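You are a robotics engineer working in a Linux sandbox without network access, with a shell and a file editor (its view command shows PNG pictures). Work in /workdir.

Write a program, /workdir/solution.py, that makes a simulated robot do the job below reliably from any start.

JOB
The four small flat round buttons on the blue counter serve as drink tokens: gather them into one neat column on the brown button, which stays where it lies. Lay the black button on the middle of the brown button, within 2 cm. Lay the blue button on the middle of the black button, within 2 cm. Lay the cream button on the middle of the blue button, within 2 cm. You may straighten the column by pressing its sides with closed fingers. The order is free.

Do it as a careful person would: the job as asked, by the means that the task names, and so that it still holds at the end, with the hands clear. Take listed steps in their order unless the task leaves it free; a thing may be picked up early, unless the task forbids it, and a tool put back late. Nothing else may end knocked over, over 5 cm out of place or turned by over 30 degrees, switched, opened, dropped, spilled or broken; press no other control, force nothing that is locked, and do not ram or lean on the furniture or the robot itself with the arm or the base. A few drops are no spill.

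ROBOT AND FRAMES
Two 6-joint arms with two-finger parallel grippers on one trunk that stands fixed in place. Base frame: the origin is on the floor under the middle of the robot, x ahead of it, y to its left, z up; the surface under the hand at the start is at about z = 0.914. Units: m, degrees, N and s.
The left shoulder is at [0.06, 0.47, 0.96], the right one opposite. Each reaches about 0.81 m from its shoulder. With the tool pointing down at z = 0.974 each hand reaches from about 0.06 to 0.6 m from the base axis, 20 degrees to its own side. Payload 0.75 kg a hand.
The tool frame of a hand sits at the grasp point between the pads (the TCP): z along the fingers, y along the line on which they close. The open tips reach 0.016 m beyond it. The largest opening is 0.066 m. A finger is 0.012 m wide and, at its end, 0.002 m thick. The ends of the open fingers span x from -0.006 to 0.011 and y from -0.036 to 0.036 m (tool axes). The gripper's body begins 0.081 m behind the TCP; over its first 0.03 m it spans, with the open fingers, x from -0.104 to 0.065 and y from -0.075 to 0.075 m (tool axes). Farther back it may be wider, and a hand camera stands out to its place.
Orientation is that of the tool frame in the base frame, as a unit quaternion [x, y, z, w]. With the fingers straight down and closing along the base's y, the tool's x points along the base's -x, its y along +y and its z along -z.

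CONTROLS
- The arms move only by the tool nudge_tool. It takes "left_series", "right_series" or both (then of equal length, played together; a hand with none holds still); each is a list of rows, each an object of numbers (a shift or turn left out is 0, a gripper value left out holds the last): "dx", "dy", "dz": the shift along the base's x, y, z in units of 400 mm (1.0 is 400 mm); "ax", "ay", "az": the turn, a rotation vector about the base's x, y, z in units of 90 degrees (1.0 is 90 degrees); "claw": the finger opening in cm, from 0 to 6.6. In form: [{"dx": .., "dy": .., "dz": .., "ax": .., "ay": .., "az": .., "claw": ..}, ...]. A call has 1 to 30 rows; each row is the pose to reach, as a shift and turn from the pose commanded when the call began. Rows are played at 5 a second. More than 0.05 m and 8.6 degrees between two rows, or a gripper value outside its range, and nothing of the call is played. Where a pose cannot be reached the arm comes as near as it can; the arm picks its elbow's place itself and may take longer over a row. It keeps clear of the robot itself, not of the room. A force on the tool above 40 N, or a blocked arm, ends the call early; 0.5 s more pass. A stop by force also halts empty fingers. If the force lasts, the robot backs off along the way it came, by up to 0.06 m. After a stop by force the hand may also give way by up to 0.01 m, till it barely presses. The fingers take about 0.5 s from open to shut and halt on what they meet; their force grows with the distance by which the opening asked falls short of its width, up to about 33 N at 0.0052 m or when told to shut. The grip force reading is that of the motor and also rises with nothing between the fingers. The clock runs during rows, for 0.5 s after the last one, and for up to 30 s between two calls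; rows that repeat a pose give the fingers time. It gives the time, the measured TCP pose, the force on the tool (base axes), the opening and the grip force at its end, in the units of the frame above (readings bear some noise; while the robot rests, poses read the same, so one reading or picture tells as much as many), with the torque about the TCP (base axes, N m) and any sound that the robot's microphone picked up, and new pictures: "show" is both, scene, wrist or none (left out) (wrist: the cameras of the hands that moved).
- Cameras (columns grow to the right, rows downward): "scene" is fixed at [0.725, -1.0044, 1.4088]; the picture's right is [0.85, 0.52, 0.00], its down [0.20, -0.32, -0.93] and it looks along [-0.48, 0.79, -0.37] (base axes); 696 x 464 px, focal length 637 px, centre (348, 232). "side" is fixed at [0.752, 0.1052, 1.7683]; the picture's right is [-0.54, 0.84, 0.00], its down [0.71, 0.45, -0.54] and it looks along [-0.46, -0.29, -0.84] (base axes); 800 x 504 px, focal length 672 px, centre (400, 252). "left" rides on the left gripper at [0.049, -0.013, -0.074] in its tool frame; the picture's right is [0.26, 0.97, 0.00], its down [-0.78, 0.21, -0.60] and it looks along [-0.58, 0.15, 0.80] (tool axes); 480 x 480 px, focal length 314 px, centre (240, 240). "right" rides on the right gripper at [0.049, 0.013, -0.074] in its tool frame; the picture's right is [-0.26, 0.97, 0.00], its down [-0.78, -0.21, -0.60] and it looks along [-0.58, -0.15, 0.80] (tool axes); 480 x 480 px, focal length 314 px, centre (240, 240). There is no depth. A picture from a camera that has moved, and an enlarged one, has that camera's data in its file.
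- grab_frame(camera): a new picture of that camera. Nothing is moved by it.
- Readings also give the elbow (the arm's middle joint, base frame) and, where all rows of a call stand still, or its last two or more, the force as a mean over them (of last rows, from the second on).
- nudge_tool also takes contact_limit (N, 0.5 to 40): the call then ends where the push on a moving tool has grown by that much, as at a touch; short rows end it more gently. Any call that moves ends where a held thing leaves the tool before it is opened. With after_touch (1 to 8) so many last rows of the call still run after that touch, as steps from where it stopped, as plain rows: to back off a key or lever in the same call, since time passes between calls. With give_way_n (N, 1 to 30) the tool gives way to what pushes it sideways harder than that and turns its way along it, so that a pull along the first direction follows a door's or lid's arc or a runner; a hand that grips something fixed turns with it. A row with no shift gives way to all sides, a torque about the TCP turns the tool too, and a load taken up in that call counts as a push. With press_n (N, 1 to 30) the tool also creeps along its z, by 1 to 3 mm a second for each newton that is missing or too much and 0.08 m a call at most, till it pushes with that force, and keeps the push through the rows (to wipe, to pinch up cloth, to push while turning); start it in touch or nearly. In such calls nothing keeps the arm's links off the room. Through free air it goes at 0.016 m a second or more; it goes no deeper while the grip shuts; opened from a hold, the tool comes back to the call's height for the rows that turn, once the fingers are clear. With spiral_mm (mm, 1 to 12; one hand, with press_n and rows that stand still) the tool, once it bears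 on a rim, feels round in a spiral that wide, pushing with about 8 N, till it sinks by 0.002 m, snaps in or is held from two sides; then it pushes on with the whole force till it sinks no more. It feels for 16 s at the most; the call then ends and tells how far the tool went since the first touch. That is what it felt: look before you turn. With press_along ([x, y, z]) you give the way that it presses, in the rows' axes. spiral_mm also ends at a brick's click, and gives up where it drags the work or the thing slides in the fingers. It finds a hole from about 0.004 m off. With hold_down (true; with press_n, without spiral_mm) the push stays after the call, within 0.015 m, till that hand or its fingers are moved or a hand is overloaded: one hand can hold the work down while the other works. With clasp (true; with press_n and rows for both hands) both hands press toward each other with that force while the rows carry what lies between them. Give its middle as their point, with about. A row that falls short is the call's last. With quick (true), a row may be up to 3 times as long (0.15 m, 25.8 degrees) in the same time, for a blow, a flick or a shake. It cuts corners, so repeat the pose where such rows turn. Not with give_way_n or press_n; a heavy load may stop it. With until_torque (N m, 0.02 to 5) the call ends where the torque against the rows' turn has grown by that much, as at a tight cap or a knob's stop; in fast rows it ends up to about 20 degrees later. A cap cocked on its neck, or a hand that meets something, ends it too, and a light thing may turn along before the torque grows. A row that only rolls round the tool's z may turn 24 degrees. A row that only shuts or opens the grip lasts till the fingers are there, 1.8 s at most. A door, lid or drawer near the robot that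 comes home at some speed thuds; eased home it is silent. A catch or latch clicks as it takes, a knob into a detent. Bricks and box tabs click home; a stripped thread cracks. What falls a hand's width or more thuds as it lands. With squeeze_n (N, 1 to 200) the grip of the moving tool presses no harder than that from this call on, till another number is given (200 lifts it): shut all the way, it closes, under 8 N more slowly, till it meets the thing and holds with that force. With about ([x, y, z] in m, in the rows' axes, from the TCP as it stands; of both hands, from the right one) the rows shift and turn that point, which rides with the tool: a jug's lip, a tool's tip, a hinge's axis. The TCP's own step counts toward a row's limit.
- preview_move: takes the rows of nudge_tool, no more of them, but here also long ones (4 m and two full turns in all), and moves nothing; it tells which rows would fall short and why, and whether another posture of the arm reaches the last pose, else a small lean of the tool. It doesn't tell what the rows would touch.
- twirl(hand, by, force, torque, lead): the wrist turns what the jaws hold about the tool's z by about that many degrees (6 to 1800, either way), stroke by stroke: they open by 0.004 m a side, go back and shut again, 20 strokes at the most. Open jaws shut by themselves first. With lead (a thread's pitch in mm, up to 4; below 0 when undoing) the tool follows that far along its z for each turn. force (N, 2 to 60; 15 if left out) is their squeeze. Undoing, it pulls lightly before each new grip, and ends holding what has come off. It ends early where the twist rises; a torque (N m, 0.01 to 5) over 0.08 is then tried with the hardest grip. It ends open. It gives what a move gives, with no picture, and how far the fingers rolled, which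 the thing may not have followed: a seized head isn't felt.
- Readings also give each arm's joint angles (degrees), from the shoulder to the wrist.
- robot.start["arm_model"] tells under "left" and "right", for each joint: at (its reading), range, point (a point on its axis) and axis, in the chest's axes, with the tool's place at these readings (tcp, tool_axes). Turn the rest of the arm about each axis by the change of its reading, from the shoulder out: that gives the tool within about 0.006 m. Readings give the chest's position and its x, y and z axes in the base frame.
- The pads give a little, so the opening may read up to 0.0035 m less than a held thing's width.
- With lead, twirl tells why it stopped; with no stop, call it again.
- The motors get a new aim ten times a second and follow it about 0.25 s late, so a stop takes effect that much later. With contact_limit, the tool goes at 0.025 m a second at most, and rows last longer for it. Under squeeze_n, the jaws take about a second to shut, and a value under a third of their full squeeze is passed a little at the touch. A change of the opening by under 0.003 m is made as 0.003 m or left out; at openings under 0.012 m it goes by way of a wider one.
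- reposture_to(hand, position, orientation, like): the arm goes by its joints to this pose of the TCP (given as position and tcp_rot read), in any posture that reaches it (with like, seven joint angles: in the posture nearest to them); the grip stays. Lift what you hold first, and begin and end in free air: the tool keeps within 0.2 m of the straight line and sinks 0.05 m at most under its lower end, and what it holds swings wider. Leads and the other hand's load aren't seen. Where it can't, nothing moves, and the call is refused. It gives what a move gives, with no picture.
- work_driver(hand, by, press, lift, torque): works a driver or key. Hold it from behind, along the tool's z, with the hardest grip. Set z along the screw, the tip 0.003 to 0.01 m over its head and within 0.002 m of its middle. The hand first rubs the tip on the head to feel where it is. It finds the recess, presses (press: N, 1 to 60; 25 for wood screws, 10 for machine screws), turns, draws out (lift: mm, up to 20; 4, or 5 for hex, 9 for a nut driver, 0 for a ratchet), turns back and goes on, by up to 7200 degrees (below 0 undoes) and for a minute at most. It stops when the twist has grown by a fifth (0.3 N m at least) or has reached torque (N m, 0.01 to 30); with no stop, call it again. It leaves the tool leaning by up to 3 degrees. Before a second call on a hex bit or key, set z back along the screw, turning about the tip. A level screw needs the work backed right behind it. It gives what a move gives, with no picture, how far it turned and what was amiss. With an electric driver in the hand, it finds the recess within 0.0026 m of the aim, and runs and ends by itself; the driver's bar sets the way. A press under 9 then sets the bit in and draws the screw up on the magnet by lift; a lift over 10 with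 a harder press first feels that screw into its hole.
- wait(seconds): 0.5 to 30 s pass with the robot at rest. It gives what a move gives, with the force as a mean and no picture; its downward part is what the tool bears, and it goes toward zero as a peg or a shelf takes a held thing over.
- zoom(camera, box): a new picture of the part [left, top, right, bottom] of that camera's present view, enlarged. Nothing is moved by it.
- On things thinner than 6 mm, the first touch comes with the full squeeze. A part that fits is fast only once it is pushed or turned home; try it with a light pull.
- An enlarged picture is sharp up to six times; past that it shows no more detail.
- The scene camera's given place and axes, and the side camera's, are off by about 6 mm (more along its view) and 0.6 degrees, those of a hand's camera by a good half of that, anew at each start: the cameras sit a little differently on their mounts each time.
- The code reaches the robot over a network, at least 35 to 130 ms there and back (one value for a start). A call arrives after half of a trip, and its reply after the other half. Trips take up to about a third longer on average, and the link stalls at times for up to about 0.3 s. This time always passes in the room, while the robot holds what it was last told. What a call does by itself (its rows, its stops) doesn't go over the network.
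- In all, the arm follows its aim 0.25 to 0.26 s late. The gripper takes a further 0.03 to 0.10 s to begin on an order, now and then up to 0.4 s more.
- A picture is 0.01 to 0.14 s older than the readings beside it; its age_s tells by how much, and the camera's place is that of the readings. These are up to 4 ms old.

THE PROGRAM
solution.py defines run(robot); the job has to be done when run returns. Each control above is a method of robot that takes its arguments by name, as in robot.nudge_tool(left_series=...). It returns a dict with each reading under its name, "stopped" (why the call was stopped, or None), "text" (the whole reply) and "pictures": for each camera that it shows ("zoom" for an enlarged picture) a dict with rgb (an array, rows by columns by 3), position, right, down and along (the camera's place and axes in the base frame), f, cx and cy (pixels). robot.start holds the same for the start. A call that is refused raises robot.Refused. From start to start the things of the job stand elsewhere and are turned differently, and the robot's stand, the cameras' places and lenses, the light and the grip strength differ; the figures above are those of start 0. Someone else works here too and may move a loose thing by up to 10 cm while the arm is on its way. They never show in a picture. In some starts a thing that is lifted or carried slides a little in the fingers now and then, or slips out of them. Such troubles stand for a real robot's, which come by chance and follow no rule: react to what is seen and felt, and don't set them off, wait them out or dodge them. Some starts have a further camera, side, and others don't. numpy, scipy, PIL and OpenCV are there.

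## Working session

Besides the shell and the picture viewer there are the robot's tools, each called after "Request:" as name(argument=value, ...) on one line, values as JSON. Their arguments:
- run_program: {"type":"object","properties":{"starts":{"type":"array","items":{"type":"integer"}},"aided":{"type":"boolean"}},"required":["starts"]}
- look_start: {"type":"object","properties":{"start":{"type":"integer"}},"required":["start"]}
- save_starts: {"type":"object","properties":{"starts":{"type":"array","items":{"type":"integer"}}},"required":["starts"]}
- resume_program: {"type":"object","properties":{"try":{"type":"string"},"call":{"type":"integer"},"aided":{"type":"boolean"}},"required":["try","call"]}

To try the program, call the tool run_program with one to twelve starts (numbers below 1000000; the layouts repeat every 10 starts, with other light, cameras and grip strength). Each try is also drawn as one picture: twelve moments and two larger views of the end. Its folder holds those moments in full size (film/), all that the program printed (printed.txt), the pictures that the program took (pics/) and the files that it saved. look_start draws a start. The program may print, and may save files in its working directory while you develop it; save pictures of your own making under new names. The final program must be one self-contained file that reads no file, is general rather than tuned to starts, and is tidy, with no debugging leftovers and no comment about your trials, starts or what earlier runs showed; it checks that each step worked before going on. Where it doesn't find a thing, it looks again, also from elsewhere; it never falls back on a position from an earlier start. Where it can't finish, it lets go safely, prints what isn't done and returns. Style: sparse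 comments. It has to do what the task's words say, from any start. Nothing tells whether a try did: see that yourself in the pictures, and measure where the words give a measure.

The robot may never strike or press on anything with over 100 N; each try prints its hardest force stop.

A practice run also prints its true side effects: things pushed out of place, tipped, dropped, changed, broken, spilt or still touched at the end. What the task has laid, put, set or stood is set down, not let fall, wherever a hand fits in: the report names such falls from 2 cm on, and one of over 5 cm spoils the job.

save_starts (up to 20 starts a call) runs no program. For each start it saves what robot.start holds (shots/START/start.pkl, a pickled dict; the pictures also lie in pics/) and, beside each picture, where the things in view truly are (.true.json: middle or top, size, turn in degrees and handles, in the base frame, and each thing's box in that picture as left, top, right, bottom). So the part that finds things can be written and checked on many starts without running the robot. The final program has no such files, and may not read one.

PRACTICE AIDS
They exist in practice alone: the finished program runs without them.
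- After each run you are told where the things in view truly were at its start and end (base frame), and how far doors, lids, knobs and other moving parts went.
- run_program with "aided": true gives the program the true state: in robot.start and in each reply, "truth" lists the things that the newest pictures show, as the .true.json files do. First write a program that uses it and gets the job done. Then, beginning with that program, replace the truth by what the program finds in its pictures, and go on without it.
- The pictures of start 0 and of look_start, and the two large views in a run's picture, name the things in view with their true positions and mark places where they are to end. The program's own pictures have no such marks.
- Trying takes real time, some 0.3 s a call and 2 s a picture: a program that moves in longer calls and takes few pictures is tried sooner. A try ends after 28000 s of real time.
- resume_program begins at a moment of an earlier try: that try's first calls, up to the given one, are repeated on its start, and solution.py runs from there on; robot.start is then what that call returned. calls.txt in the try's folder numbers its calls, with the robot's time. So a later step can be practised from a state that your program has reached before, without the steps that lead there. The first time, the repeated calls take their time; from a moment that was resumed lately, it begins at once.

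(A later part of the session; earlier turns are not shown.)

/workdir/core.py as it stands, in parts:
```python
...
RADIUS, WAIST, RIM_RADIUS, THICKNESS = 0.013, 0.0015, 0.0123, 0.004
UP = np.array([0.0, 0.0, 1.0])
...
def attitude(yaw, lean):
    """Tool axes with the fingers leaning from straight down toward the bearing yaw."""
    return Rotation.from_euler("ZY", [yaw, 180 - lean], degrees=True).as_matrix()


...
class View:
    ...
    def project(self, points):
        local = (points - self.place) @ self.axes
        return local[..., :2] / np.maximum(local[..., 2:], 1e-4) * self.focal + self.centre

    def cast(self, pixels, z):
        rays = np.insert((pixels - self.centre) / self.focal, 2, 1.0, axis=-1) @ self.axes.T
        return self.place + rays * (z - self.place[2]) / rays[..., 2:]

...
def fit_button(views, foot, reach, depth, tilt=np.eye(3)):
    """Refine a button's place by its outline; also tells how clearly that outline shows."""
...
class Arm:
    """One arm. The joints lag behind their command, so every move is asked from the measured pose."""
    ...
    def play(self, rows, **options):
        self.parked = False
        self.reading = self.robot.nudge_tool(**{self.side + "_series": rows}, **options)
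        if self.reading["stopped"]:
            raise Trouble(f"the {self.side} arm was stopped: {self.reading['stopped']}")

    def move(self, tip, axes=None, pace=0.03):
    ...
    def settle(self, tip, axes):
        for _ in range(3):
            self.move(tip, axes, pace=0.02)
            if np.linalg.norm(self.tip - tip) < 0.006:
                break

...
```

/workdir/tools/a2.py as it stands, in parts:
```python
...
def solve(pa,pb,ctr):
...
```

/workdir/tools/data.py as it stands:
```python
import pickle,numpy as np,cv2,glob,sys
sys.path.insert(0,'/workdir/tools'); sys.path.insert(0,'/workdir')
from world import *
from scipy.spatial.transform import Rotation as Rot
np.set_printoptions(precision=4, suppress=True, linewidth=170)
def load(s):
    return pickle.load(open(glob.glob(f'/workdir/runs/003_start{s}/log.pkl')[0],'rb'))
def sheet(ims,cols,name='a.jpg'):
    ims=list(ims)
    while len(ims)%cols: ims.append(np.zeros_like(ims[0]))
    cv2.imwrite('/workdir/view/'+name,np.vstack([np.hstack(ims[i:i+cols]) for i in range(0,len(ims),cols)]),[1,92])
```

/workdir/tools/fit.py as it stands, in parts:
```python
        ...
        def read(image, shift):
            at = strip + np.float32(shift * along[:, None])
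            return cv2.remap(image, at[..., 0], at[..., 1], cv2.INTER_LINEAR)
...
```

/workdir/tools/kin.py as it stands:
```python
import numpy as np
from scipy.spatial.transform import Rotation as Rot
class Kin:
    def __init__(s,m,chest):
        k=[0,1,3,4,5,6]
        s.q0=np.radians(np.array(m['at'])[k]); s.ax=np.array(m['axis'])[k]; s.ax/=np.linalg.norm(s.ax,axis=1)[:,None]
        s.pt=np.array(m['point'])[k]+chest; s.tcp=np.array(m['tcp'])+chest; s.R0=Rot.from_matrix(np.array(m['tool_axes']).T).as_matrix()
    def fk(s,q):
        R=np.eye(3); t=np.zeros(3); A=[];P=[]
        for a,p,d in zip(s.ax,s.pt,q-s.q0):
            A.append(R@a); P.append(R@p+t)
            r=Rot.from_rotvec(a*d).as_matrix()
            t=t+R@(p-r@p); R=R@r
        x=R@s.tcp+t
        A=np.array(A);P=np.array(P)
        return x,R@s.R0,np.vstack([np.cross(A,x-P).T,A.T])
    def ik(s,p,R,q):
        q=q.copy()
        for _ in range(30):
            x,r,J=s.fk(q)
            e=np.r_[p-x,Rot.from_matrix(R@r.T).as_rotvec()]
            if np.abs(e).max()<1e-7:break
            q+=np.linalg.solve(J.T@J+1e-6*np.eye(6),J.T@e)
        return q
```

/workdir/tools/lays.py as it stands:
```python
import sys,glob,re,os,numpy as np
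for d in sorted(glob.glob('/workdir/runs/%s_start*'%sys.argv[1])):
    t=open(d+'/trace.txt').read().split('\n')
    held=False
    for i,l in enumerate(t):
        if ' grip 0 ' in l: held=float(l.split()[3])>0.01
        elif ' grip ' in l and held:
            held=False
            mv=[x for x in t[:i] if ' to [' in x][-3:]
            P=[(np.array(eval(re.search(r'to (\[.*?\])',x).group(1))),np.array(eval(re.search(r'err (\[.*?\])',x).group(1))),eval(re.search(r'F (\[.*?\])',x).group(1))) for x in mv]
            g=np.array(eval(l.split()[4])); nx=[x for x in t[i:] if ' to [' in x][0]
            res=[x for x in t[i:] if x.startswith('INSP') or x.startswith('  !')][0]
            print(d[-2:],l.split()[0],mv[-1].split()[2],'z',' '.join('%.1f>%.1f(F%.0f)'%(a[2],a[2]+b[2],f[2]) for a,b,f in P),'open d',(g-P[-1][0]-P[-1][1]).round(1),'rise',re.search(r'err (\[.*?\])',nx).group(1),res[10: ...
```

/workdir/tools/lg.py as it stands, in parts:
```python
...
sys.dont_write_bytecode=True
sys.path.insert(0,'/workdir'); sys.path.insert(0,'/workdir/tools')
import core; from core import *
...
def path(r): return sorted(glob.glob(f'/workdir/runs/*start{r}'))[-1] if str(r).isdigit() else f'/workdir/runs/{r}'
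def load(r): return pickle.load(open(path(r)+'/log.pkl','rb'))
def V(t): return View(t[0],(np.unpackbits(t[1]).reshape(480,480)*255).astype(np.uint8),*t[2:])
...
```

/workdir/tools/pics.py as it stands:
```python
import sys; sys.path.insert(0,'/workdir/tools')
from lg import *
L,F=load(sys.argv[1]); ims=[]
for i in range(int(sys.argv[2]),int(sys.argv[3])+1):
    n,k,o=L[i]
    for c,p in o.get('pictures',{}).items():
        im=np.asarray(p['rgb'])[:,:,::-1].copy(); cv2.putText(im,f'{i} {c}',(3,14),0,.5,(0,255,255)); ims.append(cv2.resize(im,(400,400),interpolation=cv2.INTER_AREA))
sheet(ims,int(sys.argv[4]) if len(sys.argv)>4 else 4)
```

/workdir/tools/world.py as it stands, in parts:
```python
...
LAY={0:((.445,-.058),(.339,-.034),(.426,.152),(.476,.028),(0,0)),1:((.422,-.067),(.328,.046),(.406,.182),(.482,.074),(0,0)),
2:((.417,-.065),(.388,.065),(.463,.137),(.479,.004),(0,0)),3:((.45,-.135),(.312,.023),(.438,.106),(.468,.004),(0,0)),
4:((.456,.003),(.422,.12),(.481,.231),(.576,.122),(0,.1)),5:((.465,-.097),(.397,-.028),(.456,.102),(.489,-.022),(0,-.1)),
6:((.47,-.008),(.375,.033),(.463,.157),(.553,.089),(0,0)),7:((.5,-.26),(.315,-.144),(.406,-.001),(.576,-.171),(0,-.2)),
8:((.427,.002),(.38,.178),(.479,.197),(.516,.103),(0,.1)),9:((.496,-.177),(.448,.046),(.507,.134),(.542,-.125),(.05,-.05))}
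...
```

View /workdir/view/a.jpg

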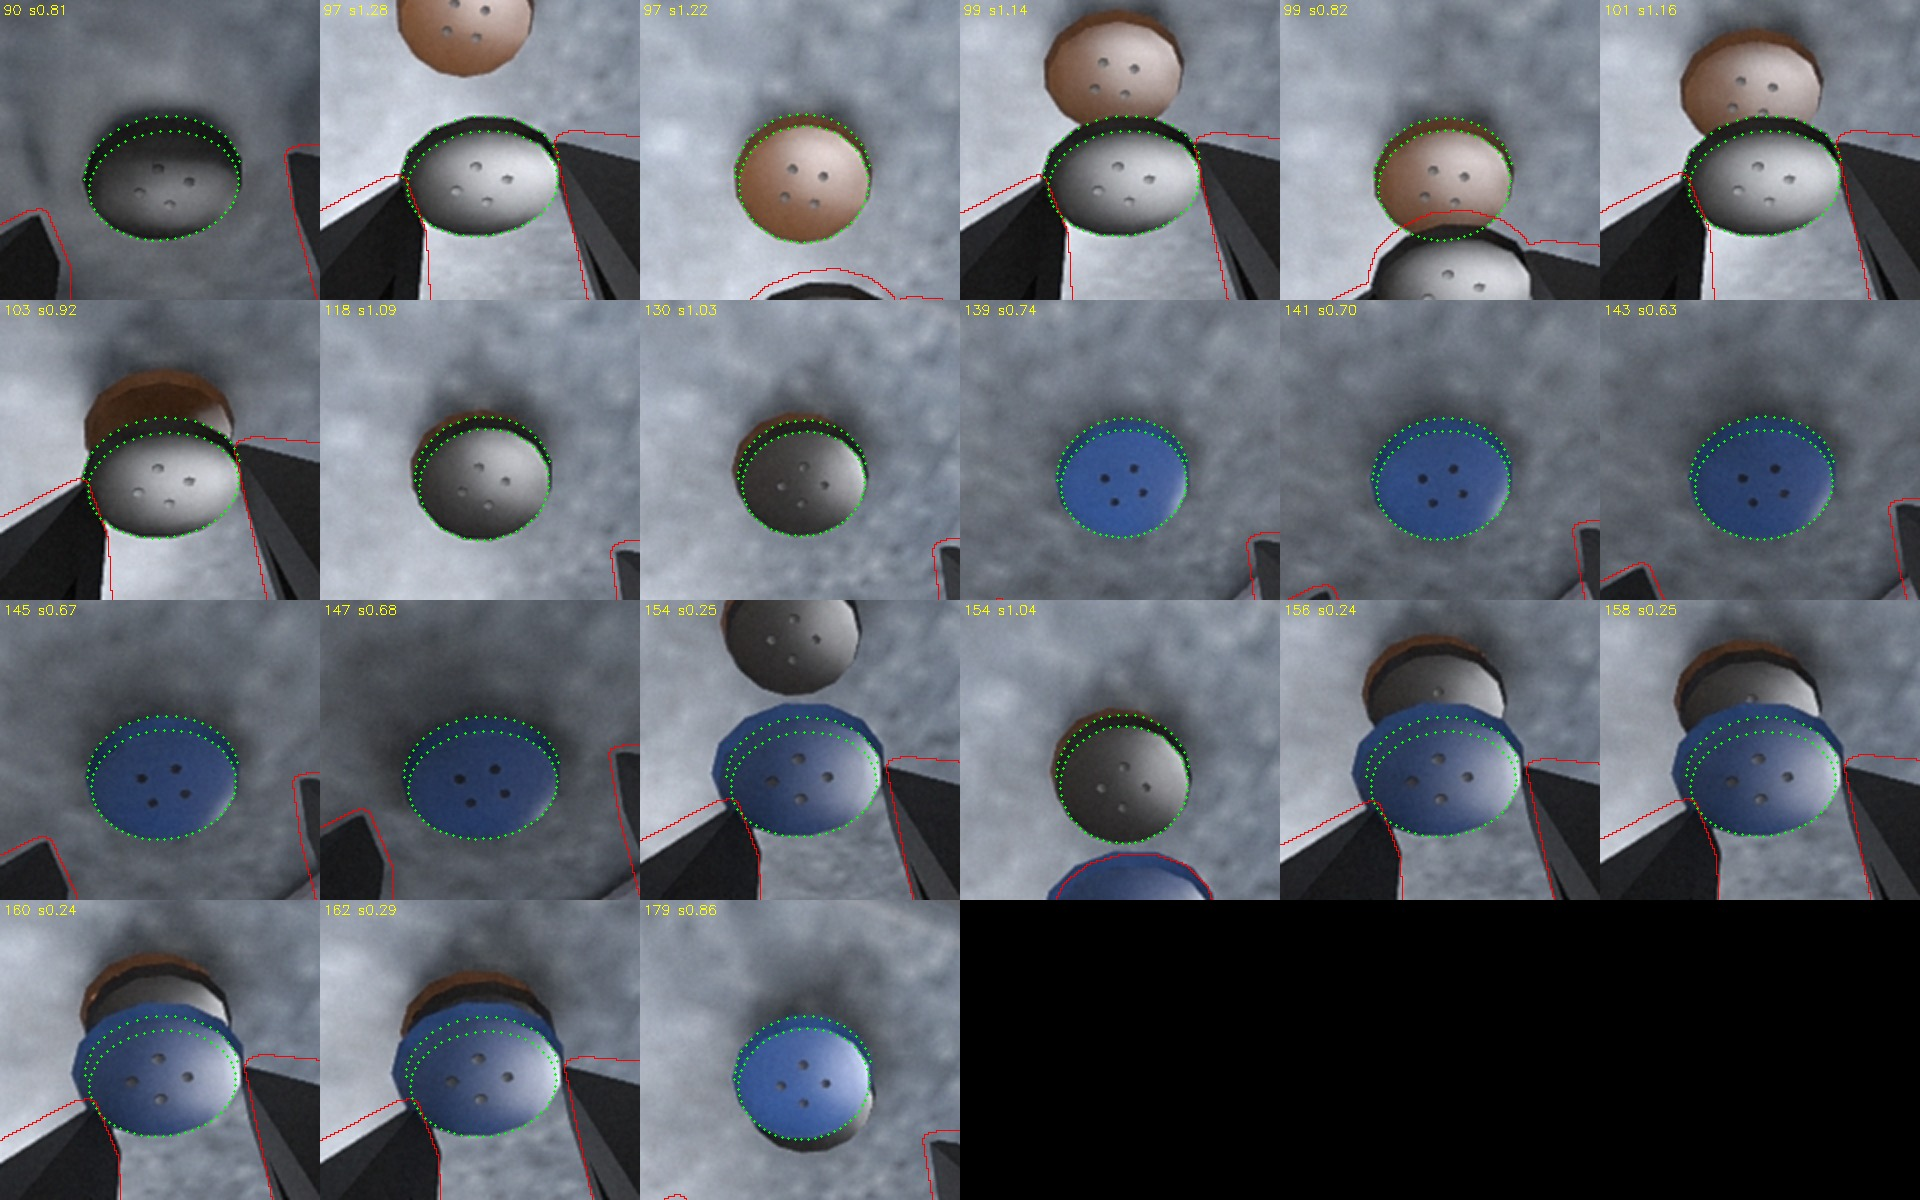

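```bash
cd /workdir
cat core.py tools/kin.py > solution.py && cat >> solution.py <<'E'
import pickle
def run(robot):
    arm=Arm(robot,'left'); k=Kin(robot.start['arm_model']['left'],np.array(robot.start['chest position'])); K=[0,1,3,4,5,6]
    log=[]
    def q(): return k.ik(arm.tcp,arm.axes,np.radians(np.array(arm.reading['left_joint angles'])[K]))
    def note(tag,dq): log.append((tag,dq,np.degrees(q()),np.array(arm.reading['left_joint angles'])[K],arm.tip,arm.reading['left_force'],arm.reading['left_moment'],arm.reading['t']))
    def step(tag,dq=None,dx=None,hold=1):
        J=k.fk(q())[2]
        if dx is None: dx=J@np.radians(dq)
        else: dq=np.degrees(np.linalg.solve(J,dx))
        row=dict(zip(("dx","dy","dz","ax","ay","az"),np.r_[dx[:3]/.4,np.degrees(dx[3:])/90].tolist()))
        arm.play([row]*(1+hold)); note(tag,dq)
    A=attitude(-40,25)
    arm.move(np.array([.36,.16,1.05]),A); arm.settle(np.array([.36,.16,.99]),A); note('a',np.zeros(6))
    for i in range(24): step('z',dx=np.array([0,0,-.0005,0,0,0]))
    for i in range(3): arm.reading=robot.wait(seconds=2); note('w',np.zeros(6))
    E=np.eye(6)
    for j,s,n,r,m in((1,.1,12,-.25,14),(2,.1,14,-.2,14),(4,-.1,14,.1,16),(0,.05,12,-.05,14),(3,.1,10,-.1,14)):
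        for i in range(n): step('j%d'%j,E[j]*s)
        for i in range(m): step('j%d'%j,E[j]*r)
    pickle.dump(log,open('exp.pkl','wb'))
E
```

```text
(no output)
```

Request:
run_program(starts=[0])

```text
start 0: the program ran to its end; ended at 175 s after 163 calls; force stops 0; side effects: none; picture: runs/006_start0/film.png
truly, at the start (base frame, m): coat button middle [0.445, -0.058, 0.916], turned 11.0 degrees; coat button middle [0.339, -0.034, 0.916], turned -119.0 degrees; coat button middle [0.426, 0.152, 0.916], turned -105.0 degrees; coat button middle [0.476, 0.028, 0.916], turned -112.0 degrees; cup of popcorn kernels middle [0.4, -0.79, 0.949], turned 90.0 degrees; snack bowl middle [0.39, -0.6, 0.94], turned 90.0 degrees; big popcorn bowl middle [0.462, -0.98, 0.974], turned 90.0 degrees; slow cooker heat dial middle [0.503, 0.33, 0.966], turned to 210.0 degrees (shut 210.0, open 0.0); tea towel middle [0.391, 0.38, 0.917], its own corners [[0.486, 0.518, 0.915], [0.48, 0.519, 0.917], [0.48, 0.509, 0.918], [0.483, 0.507, 0.919]], 27% lying open; small measuring beaker middle [0.4, -0.38, 0.952], turned 90.0 degrees; egg middle [0.669, -0.651, 0.948], turned -161.0 degrees; egg middle [0.703, -0.657, 0.981], turned -42.0 degrees; egg middle [0.702, -0.68, 0.949], turned 89.0 degrees; cereal bowl middle [0.7, -0.65, 0.948], turned 90.0 degrees; egg middle [0.7, -0.618, 0.954], turned -33.0 degrees; egg middle [0.4, -0.24, 0.939], turned 90.0 degrees
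truly, at the end (base frame, m): coat button middle [0.445, -0.058, 0.916], turned 11.0 degrees; coat button middle [0.339, -0.034, 0.916], turned -119.0 degrees; coat button middle [0.426, 0.152, 0.916], turned -105.0 degrees; coat button middle [0.476, 0.028, 0.916], turned -112.0 degrees; cup of popcorn kernels middle [0.4, -0.79, 0.949], turned 90.0 degrees; snack bowl middle [0.39, -0.6, 0.94], turned 90.0 degrees; slow cooker heat dial middle [0.503, 0.33, 0.966], turned to 210.0 degrees (shut 210.0, open 0.0); tea towel middle [0.391, 0.38, 0.917], its own corners [[0.486, 0.518, 0.915], [0.48, 0.519, 0.917], [0.48, 0.509, 0.918], [0.483, 0.507, 0.919]], 27% lying open; slow cooker middle [0.633, 0.33, 1.004], turned -90.0 degrees; slow cooker lid middle [0.633, 0.33, 1.119], turned -90.0 degrees; big popcorn bowl middle [0.462, -0.98, 0.974], turned 90.0 degrees; linen top drawer middle [0.513, 0.311, 0.76], slid to -0.0 (shut 0.0, open 0.4); small measuring beaker middle [0.4, -0.38, 0.952], turned 90.0 degrees; egg middle [0.669, -0.651, 0.948], turned -161.0 degrees; soda flask middle [0.625, -0.1, 1.063], turned 90.0 degrees; egg middle [0.703, -0.657, 0.981], turned -42.0 degrees
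truly, parts that move: slow cooker heat dial turns from 210 (shut) to 0 (open) degrees: 210 at the start, 210 to 210 on the way, 210 at the end; linen top drawer slides from 0 (shut) to 400 (open) mm: -0 at the start, -0 to -0 on the way, -0 at the end
```

```bash
cd /workdir && python3 - <<'E'
import pickle,numpy as np
L=pickle.load(open('runs/006_start0/exp.pkl','rb'))
f=lambda v:' '.join('%.1f'%x for x in v)
print('z',f([(b[4][2]-a[4][2])*1000 for a,b in zip(L,L[1:]) if b[0]=='z']))
print('x',f([(b[4][0]-a[4][0])*1000 for a,b in zip(L,L[1:]) if b[0]=='z']))
for j in (1,2,4): print(' q',j,' '.join('%.2f'%(b[2][j]-a[2][j]) for a,b in zip(L,L[1:]) if b[0]=='z'), 'cmd',L[5][1][j].round(2))
print('w',[((b[4]-a[4])*1000).round(1) for a,b in zip(L,L[1:]) if b[0]=='w'])
for j in (1,2,4,0,3):
    P=[(a,b) for a,b in zip(L,L[1:]) if b[0]=='j%d'%j]
    print('j',j,'cmd',P[0][1][1][j],P[-1][1][1][j]); print('  dq',' '.join('%.2f'%(b[2][j]-a[2][j]) for a,b in P)); print('  rd',f([b[3][j]-a[3][j] for a,b in P]))
    print('  other rms',np.std([b[2]-a[2] for a,b in P],0).round(2)); print('  dz',f([(b[4][2]-a[4][2])*1000 for a,b in P])); print('  Fz',f([b[5][2] for a,b in P]))
E
```

```text
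z -0.5 -0.8 -0.1 -0.1 -0.9 -0.1 -0.7 0.1 -0.2 -0.2 -0.2 -0.1 -0.0 -0.5 0.0 -0.6 -0.1 -0.2 0.1 -1.3 -0.3 -0.6 -0.2 -0.2
x -0.1 -0.2 -0.1 0.0 -0.6 0.0 0.1 0.1 -0.1 0.1 -0.1 0.0 0.0 0.0 0.0 0.0 -0.1 -0.0 0.2 0.5 0.0 -0.2 -0.1 0.0
 q 1 -0.02 -0.04 -0.02 -0.02 0.03 -0.06 0.00 -0.08 -0.03 0.02 -0.01 0.00 -0.02 -0.02 0.00 -0.04 -0.02 0.05 -0.02 -0.02 0.00 -0.01 -0.03 -0.00 cmd 0.02
 q 2 0.12 0.21 0.05 0.05 0.11 0.12 0.13 0.13 0.07 0.03 0.05 0.01 0.03 0.16 0.00 0.19 0.04 -0.05 0.03 0.35 0.06 0.16 0.07 0.04 cmd 0.07
 q 4 -0.10 -0.17 -0.02 -0.02 0.02 -0.16 -0.14 -0.25 -0.05 -0.07 -0.00 -0.02 -0.04 -0.22 0.00 -0.25 -0.02 0.10 -0.11 -0.53 -0.06 -0.24 -0.05 -0.04 cmd -0.09
w [array([0. , 0.1, 0. ]), array([ 0. ,  0.1, -0.1]), array([ 0.1,  0.3, -0.1])]
j 1 cmd 0.1 -0.25
  dq -0.02 0.02 -0.02 -0.00 0.02 0.01 0.03 0.05 0.02 0.02 0.04 0.00 0.01 0.03 0.02 0.00 0.01 -0.02 -0.00 -0.06 0.01 -0.10 -0.28 -0.43 -0.00 -0.44
  rd 0.0 -0.1 0.0 0.0 0.1 0.0 0.0 0.0 0.1 0.0 0.0 0.0 0.1 0.0 0.0 0.0 0.0 0.0 0.0 -0.1 0.0 -0.1 -0.3 -0.4 0.0 -0.4
  other rms [0.06 0.13 0.05 0.14 0.11 0.13]
  dz -0.0 0.1 -0.2 0.1 -0.1 0.0 0.0 -0.3 -0.6 -0.1 -0.3 -0.3 -0.1 -0.2 0.1 0.1 0.1 0.2 0.1 0.1 0.5 1.0 2.2 3.2 0.3 2.8
  Fz 3.2 3.9 3.9 -1.9 1.5 0.9 2.6 -0.2 3.9 2.6 3.9 4.8 0.6 -4.2 -2.7 1.7 -3.4 0.6 -3.7 -2.5 -8.7 -3.2 -7.0 -3.3 -8.9 -1.5
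j 2 cmd 0.1 -0.2
  dq -0.04 0.04 0.00 0.03 0.07 0.10 0.02 0.03 0.10 -0.02 0.40 0.09 0.02 0.06 -0.00 0.02 -0.06 -0.10 -0.43 0.03 -0.33 0.00 -0.16 -0.15 -0.10 -0.25 -0.38 -0.09
  rd 0.0 0.0 0.0 0.1 0.1 0.1 0.0 0.1 0.0 0.0 0.5 0.0 0.0 0.0 0.1 0.0 -0.1 0.0 -0.4 0.0 -0.3 -0.1 -0.1 -0.2 -0.1 -0.2 -0.4 -0.1
  other rms [0.05 0.03 0.16 0.14 0.13 0.14]
  dz 0.3 0.6 0.1 0.0 -0.7 -0.3 -0.1 0.0 -0.1 -0.0 -2.8 -0.1 -0.3 -0.1 0.1 0.0 0.4 0.6 2.5 0.4 2.0 0.9 1.0 1.3 1.0 1.7 2.3 0.7
  Fz -2.1 -1.0 -1.2 2.5 3.8 3.2 -2.3 -0.1 -0.3 3.0 3.7 1.6 -3.4 2.7 3.3 -2.3 -9.0 -4.5 -6.5 -4.8 -7.4 -1.7 -7.9 -2.4 -7.3 -8.2 -7.0 -1.0
j 4 cmd -0.1 0.1
  dq -0.16 0.19 -0.13 -0.04 0.13 0.06 -0.72 0.02 0.04 -0.10 0.02 -0.10 -0.11 -0.03 -0.22 0.00 0.03 -0.00 -0.11 -0.02 -0.00 0.47 0.09 0.02 -0.02 -0.02 0.48 -0.01 0.02 0.23
  rd 0.0 0.0 -0.1 0.0 0.0 0.0 -0.5 0.0 0.0 -0.1 0.0 0.0 -0.1 -0.2 -0.1 0.0 0.0 0.0 0.0 0.0 0.0 0.5 0.0 0.0 -0.1 0.0 0.4 0.1 0.0 0.3
  other rms [0.06 0.03 0.07 0.21 0.2  0.25]
  dz 0.3 0.6 0.4 0.5 1.0 0.3 1.1 0.1 0.2 0.2 0.1 0.2 0.3 0.5 0.3 0.0 0.1 0.0 0.0 -0.1 0.0 -0.9 0.1 0.1 -0.1 -0.1 -0.5 0.0 0.1 -0.4
  Fz -1.4 -4.5 -3.8 -7.0 -3.4 -5.3 -1.2 -0.5 -1.1 -0.1 -0.5 -2.1 -0.2 -0.1 1.5 1.1 0.9 1.2 1.6 1.2 1.0 -0.4 -1.3 1.8 1.4 4.4 -4.8 -3.0 -2.3 -3.6
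j 0 cmd 0.05 -0.05
  dq 0.08 0.02 0.04 -0.02 0.00 0.03 0.00 0.09 0.08 -0.01 0.15 0.12 0.00 -0.02 0.02 -0.16 -0.02 -0.01 -0.18 0.00 -0.13 -0.04 -0.00 -0.16 0.05 0.00
  rd 0.1 0.0 0.0 0.0 0.0 0.0 0.0 0.1 0.1 0.0 0.1 0.1 0.0 0.0 0.0 -0.1 0.0 0.0 -0.2 0.0 -0.2 0.0 0.0 -0.2 0.1 0.0
  other rms [0.08 0.02 0.04 0.17 0.05 0.22]
  dz 0.1 0.1 0.1 -0.1 0.0 0.0 0.1 0.1 0.2 0.2 -0.3 0.1 0.0 0.1 -0.0 0.1 0.2 0.0 0.4 0.0 0.1 0.0 -0.1 -0.2 0.1 0.1
  Fz -2.9 -2.5 -2.8 1.8 0.8 -1.9 -2.7 1.5 -1.0 -1.2 -0.8 -0.5 -1.2 -1.2 -2.1 -2.1 -0.8 -2.1 1.1 0.2 -2.6 2.3 1.0 -2.2 -3.6 -2.4
j 3 cmd 0.1 -0.1
  dq 0.00 0.19 -0.06 -0.01 -0.00 0.38 -0.00 0.35 0.00 0.00 0.00 0.00 -0.00 0.02 -0.13 0.01 -0.26 0.02 0.01 -0.18 -0.00 -0.21 0.02 0.10
  rd 0.0 0.1 0.1 0.0 0.0 0.3 0.0 0.3 0.0 0.0 0.0 0.0 0.0 0.0 -0.1 0.0 0.0 0.0 0.0 -0.4 0.0 -0.1 -0.1 0.0
  other rms [0.02 0.03 0.06 0.14 0.12 0.13]
  dz 0.1 -0.0 -0.1 0.0 -0.1 -0.0 -0.1 -0.2 0.0 0.0 0.0 0.0 0.0 0.1 -0.0 0.2 0.1 0.1 0.1 0.3 -0.1 -0.1 -0.1 0.2
  Fz -2.2 3.5 3.0 1.9 2.8 2.0 3.2 2.7 0.6 0.1 1.9 0.2 -0.1 -0.5 -5.5 -3.8 -2.1 -2.0 -1.1 3.4 3.3 -1.8 -6.3 -4.6
```

```bash
cd /workdir && cat tools/world.py | head -30; python3 - <<'E'
import sys,glob,re; sys.path.insert(0,'tools')
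import world,numpy as np
print(type(world.LAY), list(world.LAY[0].items())[:3] if isinstance(world.LAY[0],dict) else world.LAY[0][:3])
E
for s in 31 33 34 35 36 38; do echo $s; grep -m2 found runs/005_start$s/trace.txt | cut -c1-200; grep INSP runs/005_start$s/trace.txt | awk '!a[$3]++' | cut -d' ' -f2-4 | tr '\n' ' '; echo; done
```

```text
import numpy as np
# true layouts, for offline checks only: black, brown, blue, cream, (dx,dy) of the furniture
LAY={0:((.445,-.058),(.339,-.034),(.426,.152),(.476,.028),(0,0)),1:((.422,-.067),(.328,.046),(.406,.182),(.482,.074),(0,0)),
2:((.417,-.065),(.388,.065),(.463,.137),(.479,.004),(0,0)),3:((.45,-.135),(.312,.023),(.438,.106),(.468,.004),(0,0)),
4:((.456,.003),(.422,.12),(.481,.231),(.576,.122),(0,.1)),5:((.465,-.097),(.397,-.028),(.456,.102),(.489,-.022),(0,-.1)),
6:((.47,-.008),(.375,.033),(.463,.157),(.553,.089),(0,0)),7:((.5,-.26),(.315,-.144),(.406,-.001),(.576,-.171),(0,-.2)),
8:((.427,.002),(.38,.178),(.479,.197),(.516,.103),(0,.1)),9:((.496,-.177),(.448,.046),(.507,.134),(.542,-.125),(.05,-.05))}
NAMES=('black','brown','blue','cream')
def box(P,lo,hi): return np.linalg.norm(np.maximum(0,np.maximum(np.array(lo)-P,P-np.array(hi))),axis=-1)
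def cyl(P,c,rx,ry,z0,z1):
    d=P[...,:2]-c; n=np.linalg.norm(d,axis=-1); k=np.linalg.norm(d/[rx,ry],axis=-1)
    return np.hypot(np.maximum(0,n*(1-1/k)),np.maximum(0,np.maximum(z0-P[...,2],P[...,2]-z1)))
def dists(P,lay):
    P=P-[*LAY[lay][4],0]
    return dict(flask=cyl(P,(.625,-.1),.04,.04,.93,1.2),sbase=box(P,(.56,-.165,.9),(.8,-.035,.934)),shead=box(P,(.575,-.15,1.21),(.8,-.05,1.3)),
      lever=box(P,(.545,-.115,1.2),(.6,-.085,1.216)),scol=box(P,(.70,-.15,.9),(.8,-.05,1.3)),cooker=cyl(P,(.633,.33),.12,.147,.9,1.11),handle=box(P,(.59,.15,1.045),(.675,.2,1.068)),
      dial=box(P,(.493,.305,.94),(.52,.355,.992)),dish=cyl(P,(.4,-.24),.06,.06,.9,.936),egg=cyl(P,(.4,-.24),.022,.028,.9,.96),beaker=cyl(P,(.4,-.38),.026,.026,.9,.989),
      towel=box(P,(.293,.242,.9),(.486,.518,.922)),eggcooker=cyl(P,(.62,-.388),.09,.09,.9,1.07))
def grid(lo,hi,s=0.01): return np.stack(np.meshgrid(*[np.linspace(a,b,int(np.ceil((b-a)/s))+1) for a,b in zip(lo,hi)]),-1).reshape(-1,3)
HAND=np.vstack([grid((-.03,-.078,-.11),(.035,.078,-.07)),grid((-.107,-.022,-.135),(-.03,.022,-.095)),grid((.03,-.03,-.1),(.065,.03,-.07)),grid((-.035,-.04,-.235),(.035,.04,-.11)),
  grid((-.028,-.062,-.07),(.028,.062,-.045)),grid((-.015,-.04,-.045),(.02,.04,-.015)),grid((-.003,-.025,-.015),(.01,.025,.01))])
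<class 'dict'> ((0.445, -0.058), (0.339, -0.034), (0.426, 0.152))
31
  found {'brown': (0.59,[331.3,51.2,0.0]),'blue': (0.59,[407.5,185.0,0.0]),'black': (0.53,[426.3,-60.0,0.0]),'cream': (0.6,[485.0,78.7,0.0])}
  found {'brown': (0.58,[325.0,33.7,0.0]),'black': (0.61,[415.0,-76.3,0.0]),'cream': (0.65,[476.3,60.0,0.0])}
right brown [331.0,39.6,0.3] right black [420.5,-74.4,4.9] left blue [408.0,184.4,-0.6] left cream [484.5,76.1,-0.3] 
33
  found {'brown': (0.6,[315.0,31.2,0.0]),'blue': (0.56,[436.3,115.0,0.0]),'black': (0.37,[452.5,-121.3,0.0]),'cream': (0.66,[468.8,15.0,0.0])}
  found {'brown': (0.61,[306.3,15.0,0.0]),'blue': (0.45,[430.0,96.2,0.0]),'black': (0.58,[440.0,-138.8,0.0]),'cream': (0.64,[458.8,-2.5,0.0])}
right brown [312.6,19.3,0.2] right black [449.9,-137.2,0.4] left blue [440.5,110.1,-0.4] left cream [470.6,7.9,0.6] 
34
  found {'blue': (0.51,[481.3,236.2,0.0]),'brown': (0.55,[426.3,125.0,0.0]),'black': (0.54,[460.0,7.5,0.0]),'cream': (0.65,[580.0,127.5,0.0])}
  found {'brown': (0.45,[416.3,122.5,0.0]),'black': (0.57,[450.0,5.0,0.0]),'cream': (0.65,[570.0,125.0,0.0])}
left brown [423.8,120.5,0.1] left black [457.6,3.3,-0.6] left blue [477.3,232.3,5.7] left cream [576.8,120.8,0.3] 
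35
  found {'blue': (0.57,[441.3,98.7,0.0]),'brown': (0.59,[383.8,-27.5,0.0]),'black': (0.52,[448.8,-95.0,0.0]),'cream': (0.66,[475.0,-22.5,0.0])}
  found {'brown': (0.61,[388.8,-37.5,0.0]),'blue': (0.51,[446.3,86.2,0.0]),'black': (0.59,[452.5,-105.0,0.0]),'cream': (0.63,[478.8,-32.5,0.0])}
right brown [399.9,-33.5,-0.1] right black [462.5,-105.2,4.3] right blue [462.9,95.3,-0.6] right cream [493.4,-28.9,0.4] 
36
  found {'brown': (0.59,[372.5,36.2,0.0]),'blue': (0.59,[456.3,158.7,0.0]),'black': (0.55,[463.8,-2.5,0.0]),'cream': (0.63,[543.8,92.5,0.0])}
  found {'brown': (0.6,[367.5,30.0,0.0]),'blue': (0.49,[453.8,150.0,0.0]),'black': (0.51,[460.0,-10.0,0.0]),'cream': (0.61,[542.5,85.0,0.0])}
right brown [375.7,30.5,0.0] right black [470.7,-10.4,-0.5] left blue [457.6,159.9,6.7] left cream [554.7,92.8,0.5] 
38
  found {'blue': (0.55,[477.5,205.0,0.0]),'brown': (0.58,[382.5,183.7,0.0]),'black': (0.63,[430.0,11.2,0.0]),'cream': (0.63,[517.5,112.5,0.0])}
  found {'black': (0.65,[413.8,-10.0,0.0]),'cream': (0.66,[500.0,86.2,0.0])}
left brown [382.5,179.5,-0.1] left black [427.3,7.9,4.8] left blue [477.3,200.7,5.1] left cream [518.9,106.4,0.3] 
```

```bash
cd /workdir && sed -n 308,325p core.py && cat > tools/mkfit.py <<'E'
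import sys,glob; sys.path.insert(0,'/workdir/tools')
from lg import *
S=[];H=[];P=[]
for d in sorted(glob.glob('/workdir/runs/00[45]_start*')):
    L,F=load(d.split('/')[-1]); last=None
    for k,i,v,a,o in F:
        if k=='find': last=(a,o)
        if k=='fit' and len(v)==2:
            name=[n for n,(s,f) in last[1].items() if np.allclose(f,a[0])][0]
            S.append(dict(run=d[-2:],i=i,views=v,ground=last[0][2][0],name=name,init=a[0],out=o))
        elif k=='fit' and len(a)>3:
            side='left' if 'left' in L[i][2]['pictures'] else 'right'
            H.append(dict(run=d[-2:],i=i,views=v,init=a[0],tilt=a[3],out=o,quat=L[i][2][side+'_tcp_rot'],w=L[i][2][side+'_width'],pic={k:x for k,x in L[i][2]['pictures'][side].items() if k!='rgb'}))
pickle.dump((S,H),open('/workdir/tools/fits.pkl','wb')); print(len(S),len(H))
E
python3 tools/mkfit.py; python3 - <<'E'
import sys; sys.path.insert(0,'/workdir/tools')
from lg import *
S,H=pickle.load(open('/workdir/tools/fits.pkl','rb'))
for s in S:
    vs=[V(t) for t in s['views']]; top=s['init']+THICKNESS*UP; r=[]
    for lv in range(4):
        f=vs[-1].cast(vs[-1].project(top),s['ground']+THICKNESS*(lv+1))-THICKNESS*UP
        f,sup=fit_button(vs,f,.002,.0025); r.append(((f[2]-s['ground'])*1000,sup))
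    b=max(r,key=lambda x:x[1])
    print(s['run'],s['i'],s['name'][:3],'old %.1f'%((s['out'][0][2]-s['ground'])*1000),'new %.1f %.2f |'%b,' '.join('%.2f'%x[1] for x in r),end='   ' if S.index(s)%2==0 else '\n') if 0 else print(s['run'],s['i'],s['name'][:3],'%.1f>%.1f'%((s['out'][0][2]-s['ground'])*1000,b[0]),' '.join('%d'%(x[1]*100) for x in r),end='; ')
E
```

```text
    def support(x):
        index = 2 * (x @ slope + 30)
        rows = np.broadcast_to(np.arange(len(edge)), index.shape)
        return ndimage.map_coordinates(edge, [rows, index], order=1).mean(-1)

    for span in (1.0, 0.3):
        ray = unit(foot - views[-1].place)
        side = unit(np.cross(ray, UP))
        basis = span * np.array([reach * side, reach * np.cross(ray, side), depth * ray])
        edges, slopes = zip(*(edge_profiles(view, foot, tilt, basis) for view in views))
        edge, slope = np.vstack(edges), np.hstack(slopes)
        x = steps[support(steps).argmax()]
        x = minimize(lambda x: -support(x), x, method="Nelder-Mead",
                     options=dict(xatol=0.005, fatol=1e-4, initial_simplex=x + 0.1 * np.eye(4, 3))).x
        foot = foot + x @ basis
    return foot, support(x)
Traceback (most recent call last):
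  File "/workdir/tools/mkfit.py", line 5, in <module>
    L,F=load(d.split('/')[-1]); last=None
    ^^^
ValueError: too many values to unpack (expected 2)
Traceback (most recent call last):
  File "<stdin>", line 3, in <module>
FileNotFoundError: [Errno 2] No such file or directory: '/workdir/tools/fits.pkl'
```

```bash
cd /workdir && sed -i 's/00\[45\]_start/005_start/' tools/mkfit.py && python3 tools/mkfit.py; python3 - <<'E'
import sys; sys.path.insert(0,'/workdir/tools')
from lg import *
S,H=pickle.load(open('/workdir/tools/fits.pkl','rb'))
for s in S:
    vs=[V(t) for t in s['views']]; top=s['init']+THICKNESS*UP; r=[]
    for lv in range(4):
        f=vs[-1].cast(vs[-1].project(top),s['ground']+THICKNESS*(lv+1))-THICKNESS*UP
        f,sup=fit_button(vs,f,.002,.0025); r.append(((f[2]-s['ground'])*1000,sup))
    b=max(r,key=lambda x:x[1])
    print(s['run'],s['i'],s['name'][:3],'%.1f>%.1f'%((s['out'][0][2]-s['ground'])*1000,b[0]),' '.join('%d'%(x[1]*100) for x in r),end='; ')
E
```

```text
Traceback (most recent call last):
  File "/workdir/tools/mkfit.py", line 13, in <module>
    H.append(dict(run=d[-2:],i=i,views=v,init=a[0],tilt=a[3],out=o,quat=L[i][2][side+'_tcp_rot'],w=L[i][2][side+'_width'],pic={k:x for k,x in L[i][2]['pictures'][side].items() if k!='rgb'}))
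                                                                        ~~~~~~~^^^^^^^^^^^^^^^^^
KeyError: 'right_tcp_rot'
Traceback (most recent call last):
  File "<stdin>", line 3, in <module>
FileNotFoundError: [Errno 2] No such file or directory: '/workdir/tools/fits.pkl'
```

```bash
cd /workdir && python3 - <<'E'
s=open('tools/mkfit.py').read()
a=s.index("            H.append"); b=s.index("pickle.dump")
s=s[:a]+"""            o_=L[i-1][2]; p=L[i][2]['pictures'][side]
            axes=Rotation.from_matrix(v[0][4]@np.column_stack([p[k] for k in('right','down','along')]).T@Rotation.from_quat(o_[side+'_tcp_rot']).as_matrix()).as_matrix()
            H.append(dict(run=d[-2:],i=i,views=v,init=a[0],tilt=a[3],out=o,axes=axes,w=o_[side+'_width']))
"""+s[b:]
open('tools/mkfit.py','w').write(s)
E
python3 tools/mkfit.py; python3 - <<'E'
import sys; sys.path.insert(0,'/workdir/tools')
from lg import *
S,H=pickle.load(open('/workdir/tools/fits.pkl','rb'))
for s in S:
    vs=[V(t) for t in s['views']]; top=s['init']+THICKNESS*UP; r=[]
    for lv in range(4):
        f=vs[-1].cast(vs[-1].project(top),s['ground']+THICKNESS*(lv+1))-THICKNESS*UP
        f,sup=fit_button(vs,f,.002,.0025); r.append(((f[2]-s['ground'])*1000,sup))
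    b=max(r,key=lambda x:x[1])
    print(s['run'],s['i'],s['name'][:3],'%.1f>%.1f'%((s['out'][0][2]-s['ground'])*1000,b[0]),' '.join('%d'%(x[1]*100) for x in r),end='; ')
E
```

```text
104 122
31 43 bro 0.3>0.2 103 103 101 101; 31 53 bla 4.9>-0.0 142 142 73 138; 31 71 bro 0.0>0.6 102 104 102 102; 31 81 bla 0.2>-0.2 133 132 130 131; 31 115 bla 4.0>3.7 85 83 85 58; 31 127 bla 4.1>4.1 113 114 114 63; 31 136 blu -0.6>-0.6 133 133 65 64; 31 172 blu 8.4>8.4 108 110 109 111; 31 184 blu 8.3>8.3 107 110 111 110; 31 192 cre -0.3>-0.3 140 140 47 136; 31 225 cre 12.4>12.4 136 136 138 140; 32 43 bro -0.1>-0.1 95 94 41 86; 32 52 bla 3.6>-1.0 100 65 65 65; 32 70 bro -0.1>-0.1 94 93 92 92; 32 79 bla 5.2>-0.9 107 79 79 78; 32 97 bro 0.3>0.2 94 94 39 92; 32 107 bla 4.6>-1.8 97 90 90 89; 32 124 bro 0.1>-0.0 97 96 40 39; 32 134 bla 4.1>-0.9 99 74 74 74; 32 151 bro 0.1>0.1 96 95 94 94; 32 166 bro -0.2>-0.3 94 93 92 92; 32 174 bla 5.7>-0.7 106 72 72 71; 32 195 bro -0.2>-0.3 92 91 38 90; 32 206 bla -1.0>-1.1 107 62 61 61; 32 239 bla 3.6>3.6 87 87 54 48; 32 251 bla 6.8>3.5 109 109 109 49; 32 262 blu 5.4>0.2 94 94 48 48; 32 284 bla 3.8>3.8 110 111 110 52; 32 292 blu -0.3>-0.4 93 93 45 44; 33 43 bro 0.2>0.1 100 99 98 97; 33 53 bla 0.4>-0.1 128 128 65 64; 33 86 bla 4.1>4.0 102 102 102 53; 33 97 bla 3.6>3.6 81 81 81 46; 33 108 blu -0.4>-0.4 87 87 47 46; 33 143 blu 8.2>8.2 77 78 78 78; 33 152 blu 7.8>7.8 81 82 82 82; 33 160 cre 0.6>0.6 98 97 33 32; 33 192 cre 12.4>12.4 96 96 96 98; 34 44 bro 0.1>0.4 108 108 53 53; 34 54 bla -0.6>-0.6 113 113 57 110; 34 87 bla 3.1>3.1 97 98 60 60; 34 96 bla 4.1>4.3 107 108 108 107; 34 105 blu 5.7>-0.7 107 74 74 73; 34 122 bla 4.0>4.3 105 106 106 102; 34 132 blu -0.5>-0.3 110 110 63 63; 34 162 blu 8.2>8.2 100 101 102 102; 34 171 blu 7.6>7.7 104 105 106 106; 34 180 cre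 0.3>0.3 144 144 140 141; 34 211 cre 12.0>12.0 128 128 130 131; 35 45 bro -0.1>-0.2 108 107 56 55; 35 54 bla 4.3>-2.1 111 68 68 67; 35 74 bro 4.8>-0.8 107 107 58 59; 35 83 bla -0.1>-0.1 118 118 52 43; 35 119 bla 3.9>3.7 93 93 93 71; 35 131 bla 3.0>3.0 89 90 89 36; 35 141 blu -0.6>-0.6 86 85 26 27; 35 181 blu 7.0>7.1 96 99 99 40; 35 192 blu 8.1>8.0 94 95 95 95; 35 201 cre 0.4>0.4 138 137 45 45; 35 238 cre 12.0>12.1 122 123 126 126; 36 42 bro 0.0>-0.1 102 103 40 100; 36 53 bla -0.5>-0.6 98 47 46 46; 36 95 bla 3.9>3.9 104 104 103 53; 36 107 bla 4.1>4.1 117 118 118 58; 36 116 blu 6.7>-0.5 115 85 85 85; 36 133 bla 4.2>4.2 115 116 116 62; 36 142 blu -0.1>-0.1 115 114 65 64; 36 171 blu 6.8>6.8 107 110 110 109; 36 181 blu 7.8>7.8 130 133 134 133; 36 189 cre 0.5>0.4 128 127 55 55; 36 222 cre 12.1>12.1 25 145 145 149; 37 43 bro 5.6>0.6 98 98 51 51; 37 53 bla 7.1>0.3 121 121 57 118; 37 73 bro 0.7>0.7 116 116 114 113; 37 84 bla 0.2>0.3 115 114 52 34; 37 118 bla 5.0>5.1 107 108 109 107; 37 130 bla 5.1>5.1 102 102 103 60; 37 139 blu -1.7>-1.9 74 42 42 72; 37 179 blu 9.9>9.9 29 85 86 86; 38 49 bro -0.1>-0.1 100 100 98 45; 38 59 bla 4.8>-0.7 106 105 58 58; 38 119 bro -0.5>-0.5 98 97 41 96; 38 129 bla -0.1>-0.1 107 107 52 52; 38 162 bla 2.8>2.8 82 82 81 80; 38 172 bla 3.5>3.5 100 101 101 99; 38 182 blu 5.1>-0.8 102 72 72 71; 38 200 bla 3.8>3.8 102 103 103 59; 38 208 blu -0.2>-0.2 102 102 57 56; 38 238 blu 7.7>7.7 34 95 95 95; 38 249 blu 7.8>7.9 31 90 90 90; 38 257 cre 0.3>0.3 90 90 32 32; 38 289 cre 11.9>11.9 105 25 107 107; 39 45 bro -0.0>-0.2 111 110 41 40; 39 56 bla 6.9>0.1 137 134 61 21; 39 76 bro 0.4>0.3 110 110 44 107; 39 89 bla 7.2>0.4 130 128 61 126; 39 105 bro 0.4>0.6 111 111 41 108; 39 115 bla 7.4>0.3 128 125 61 37; 39 135 bro 0.5>0.4 108 108 46 105; 39 146 bla 0.4>0.5 122 122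 36 22; 39 176 bla 5.1>5.2 101 104 104 53; 39 187 bla 3.7>3.7 94 95 94 35; 39 199 blu -0.3>-0.6 87 42 43 31; 39 240 blu 8.0>8.1 98 99 100 99; 
```

```bash
cd /workdir && cat > tools/jfit2.py <<'E'
import pickle,numpy as np
from scipy.optimize import minimize
D=[d for d in pickle.load(open('/workdir/tools/jd.pkl','rb')) if len(d[2])>50]
def sim(rec,b0,g,gb,scale):
    e=np.zeros(6); b=np.array(b0,float); out=[]; way=np.zeros(6)
    for a,r in zip(rec,rec[1:]):
        dc=np.degrees(r['qc']-a['qc']); dq=np.degrees(r['q']-a['q'])
        ee=e.copy(); pq=np.zeros(6); last=a['qc']; run=np.zeros(6)
        for p in r['path']:
            ee=ee+np.degrees(p-last); last=p; c=np.clip(ee,-b,b); d=ee-c; pq+=d; ee=c
            run=np.where(d*run<0,d,run+d)
        if r['z']>.945 and not r['grip']:
            out.append(np.r_[r['J'][:3]@np.radians(dq-pq)*1000,np.linalg.norm(r['J'][:3]@np.radians(dq))*1000,np.sign(dq[1])!=way[1] and abs(dq[1])>.3])
        e=e+dc-dq
        moved=np.where(abs(pq)>1,run,dq); w=np.clip(abs(moved)/scale,0,1); s=np.sign(moved)
        nu=(e-s*b)*w
        rev=(s*way<0)
        b=b+gb*nu*s*rev*(np.arange(6)==1)
        e=e-g*(e-s*b)*w
        way=np.where(w>.5,s,way)
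    return np.array(out),b
def ev(b0,g,gb,scale,v=False):
    o=np.vstack([sim(r,b0,g,gb,scale)[0] for _,_,r in D]); sm=o[:,3]<12; rv=o[:,4]>0
    f=lambda m:np.sqrt((o[m,:3]**2).mean(0)).round(2)
    if v: print(np.round(b0,2),g,gb,scale,'small',f(sm),'bias',o[sm,2].mean().round(2),'mid',f(~sm&~rv&(o[:,3]<60)),'rev',f(rv&(o[:,3]<60)),'long',f(o[:,3]>60))
    return np.abs(o[o[:,3]<60,:3]).mean()
B=[.15,1.05,.45,.1,.2,.12]
for g,gb,sc in((1,0,.5),(1,0,.2),(.6,0,.5),(.4,0,.5),(.6,0,.2),(.8,0,1),(.6,.2,.5),(.8,.2,.5),(.8,.35,.5),(.6,.1,.3)): ev(B,g,gb,sc,True)
for j in(0,1,2,4):
    for k in(.75,1.25):
        b=list(B); b[j]*=k; ev(b,.7,.15,.4,True)
print([round(sim(r,B,.7,.2,.4)[1][1],2) for _,_,r in D])
E
python3 tools/jfit2.py
```

```text
[0.15 1.05 0.45 0.1  0.2  0.12] 1 0 0.5 small [0.71 0.7  1.94] bias -0.23 mid [0.99 0.94 1.72] rev [1.16 1.03 3.15] long [ 6.66  2.82 12.69]
[0.15 1.05 0.45 0.1  0.2  0.12] 1 0 0.2 small [0.66 0.69 2.33] bias -0.1 mid [1.01 0.97 1.98] rev [1.14 1.07 4.56] long [ 6.67  2.82 12.74]
[0.15 1.05 0.45 0.1  0.2  0.12] 0.6 0 0.5 small [0.63 0.69 1.76] bias -0.21 mid [1.01 0.94 2.29] rev [1.59 1.04 3.85] long [ 6.59  2.67 12.48]
[0.15 1.05 0.45 0.1  0.2  0.12] 0.4 0 0.5 small [0.64 0.71 1.79] bias -0.23 mid [1.1  1.02 2.75] rev [2.99 1.38 6.68] long [ 6.71  2.78 12.71]
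[0.15 1.05 0.45 0.1  0.2  0.12] 0.6 0 0.2 small [0.59 0.67 1.9 ] bias -0.06 mid [1.01 0.93 2.38] rev [1.63 1.06 4.29] long [ 6.61  2.7  12.53]
[0.15 1.05 0.45 0.1  0.2  0.12] 0.8 0 1 small [0.71 0.71 1.89] bias -0.31 mid [1.   0.92 1.96] rev [1.18 1.01 2.8 ] long [ 6.6   2.75 12.55]
[0.15 1.05 0.45 0.1  0.2  0.12] 0.6 0.2 0.5 small [0.63 0.68 2.03] bias -0.31 mid [1.02 0.93 2.29] rev [1.46 1.02 4.19] long [ 6.62  2.61 12.24]
[0.15 1.05 0.45 0.1  0.2  0.12] 0.8 0.2 0.5 small [0.66 0.68 2.07] bias -0.31 mid [0.98 0.91 1.95] rev [1.2  1.01 2.97] long [ 6.59  2.61 12.13]
[0.15 1.05 0.45 0.1  0.2  0.12] 0.8 0.35 0.5 small [0.66 0.68 2.15] bias -0.31 mid [0.98 0.91 2.01] rev [1.2  1.01 3.23] long [ 6.6   2.6  12.11]
[0.15 1.05 0.45 0.1  0.2  0.12] 0.6 0.1 0.3 small [0.6  0.67 2.  ] bias -0.19 mid [1.01 0.93 2.26] rev [1.55 1.06 4.18] long [ 6.6   2.62 12.24]
[0.11 1.05 0.45 0.1  0.2  0.12] 0.7 0.15 0.4 small [0.66 0.69 2.01] bias -0.25 mid [1.   0.93 2.08] rev [1.24 1.01 3.31] long [ 6.57  2.54 12.16]
[0.19 1.05 0.45 0.1  0.2  0.12] 0.7 0.15 0.4 small [0.65 0.7  2.01] bias -0.25 mid [0.99 0.91 2.08] rev [1.27 1.02 3.31] long [ 6.6   2.65 12.16]
[0.15 0.79 0.45 0.1  0.2  0.12] 0.7 0.15 0.4 small [0.63 0.67 2.22] bias -0.32 mid [0.99 0.91 2.12] rev [1.19 0.99 3.62] long [ 6.54  2.56 12.17]
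[0.15 1.31 0.45 0.1  0.2  0.12] 0.7 0.15 0.4 small [0.63 0.67 1.88] bias -0.19 mid [0.98 0.91 2.06] rev [1.31 1.02 3.15] long [ 6.63  2.63 12.18]
[0.15 1.05 0.34 0.1  0.2  0.12] 0.7 0.15 0.4 small [0.67 0.77 2.07] bias -0.36 mid [0.99 0.93 2.2 ] rev [1.23 1.03 3.41] long [ 6.59  2.57 12.3 ]
[0.15 1.05 0.56 0.1  0.2  0.12] 0.7 0.15 0.4 small [0.7  0.74 2.14] bias -0.13 mid [1.05 0.99 2.18] rev [1.35 1.12 3.4 ] long [ 6.58  2.64 12.06]
[0.15 1.05 0.45 0.1  0.15 0.12] 0.7 0.15 0.4 small [0.63 0.68 2.  ] bias -0.23 mid [1.   0.92 2.07] rev [1.25 1.03 3.29] long [ 6.59  2.59 12.16]
[0.15 1.05 0.45 0.1  0.25 0.12] 0.7 0.15 0.4 small [0.64 0.69 2.01] bias -0.26 mid [0.98 0.91 2.08] rev [1.22 0.99 3.32] long [ 6.57  2.59 12.16]
[np.float64(0.84), np.float64(1.3), np.float64(0.88), np.float64(0.57), np.float64(1.05), np.float64(1.01), np.float64(0.9), np.float64(1.07), np.float64(1.11), np.float64(0.65), np.float64(0.87), np.float64(0.84), np.float64(0.49), np.float64(0.6)]
```

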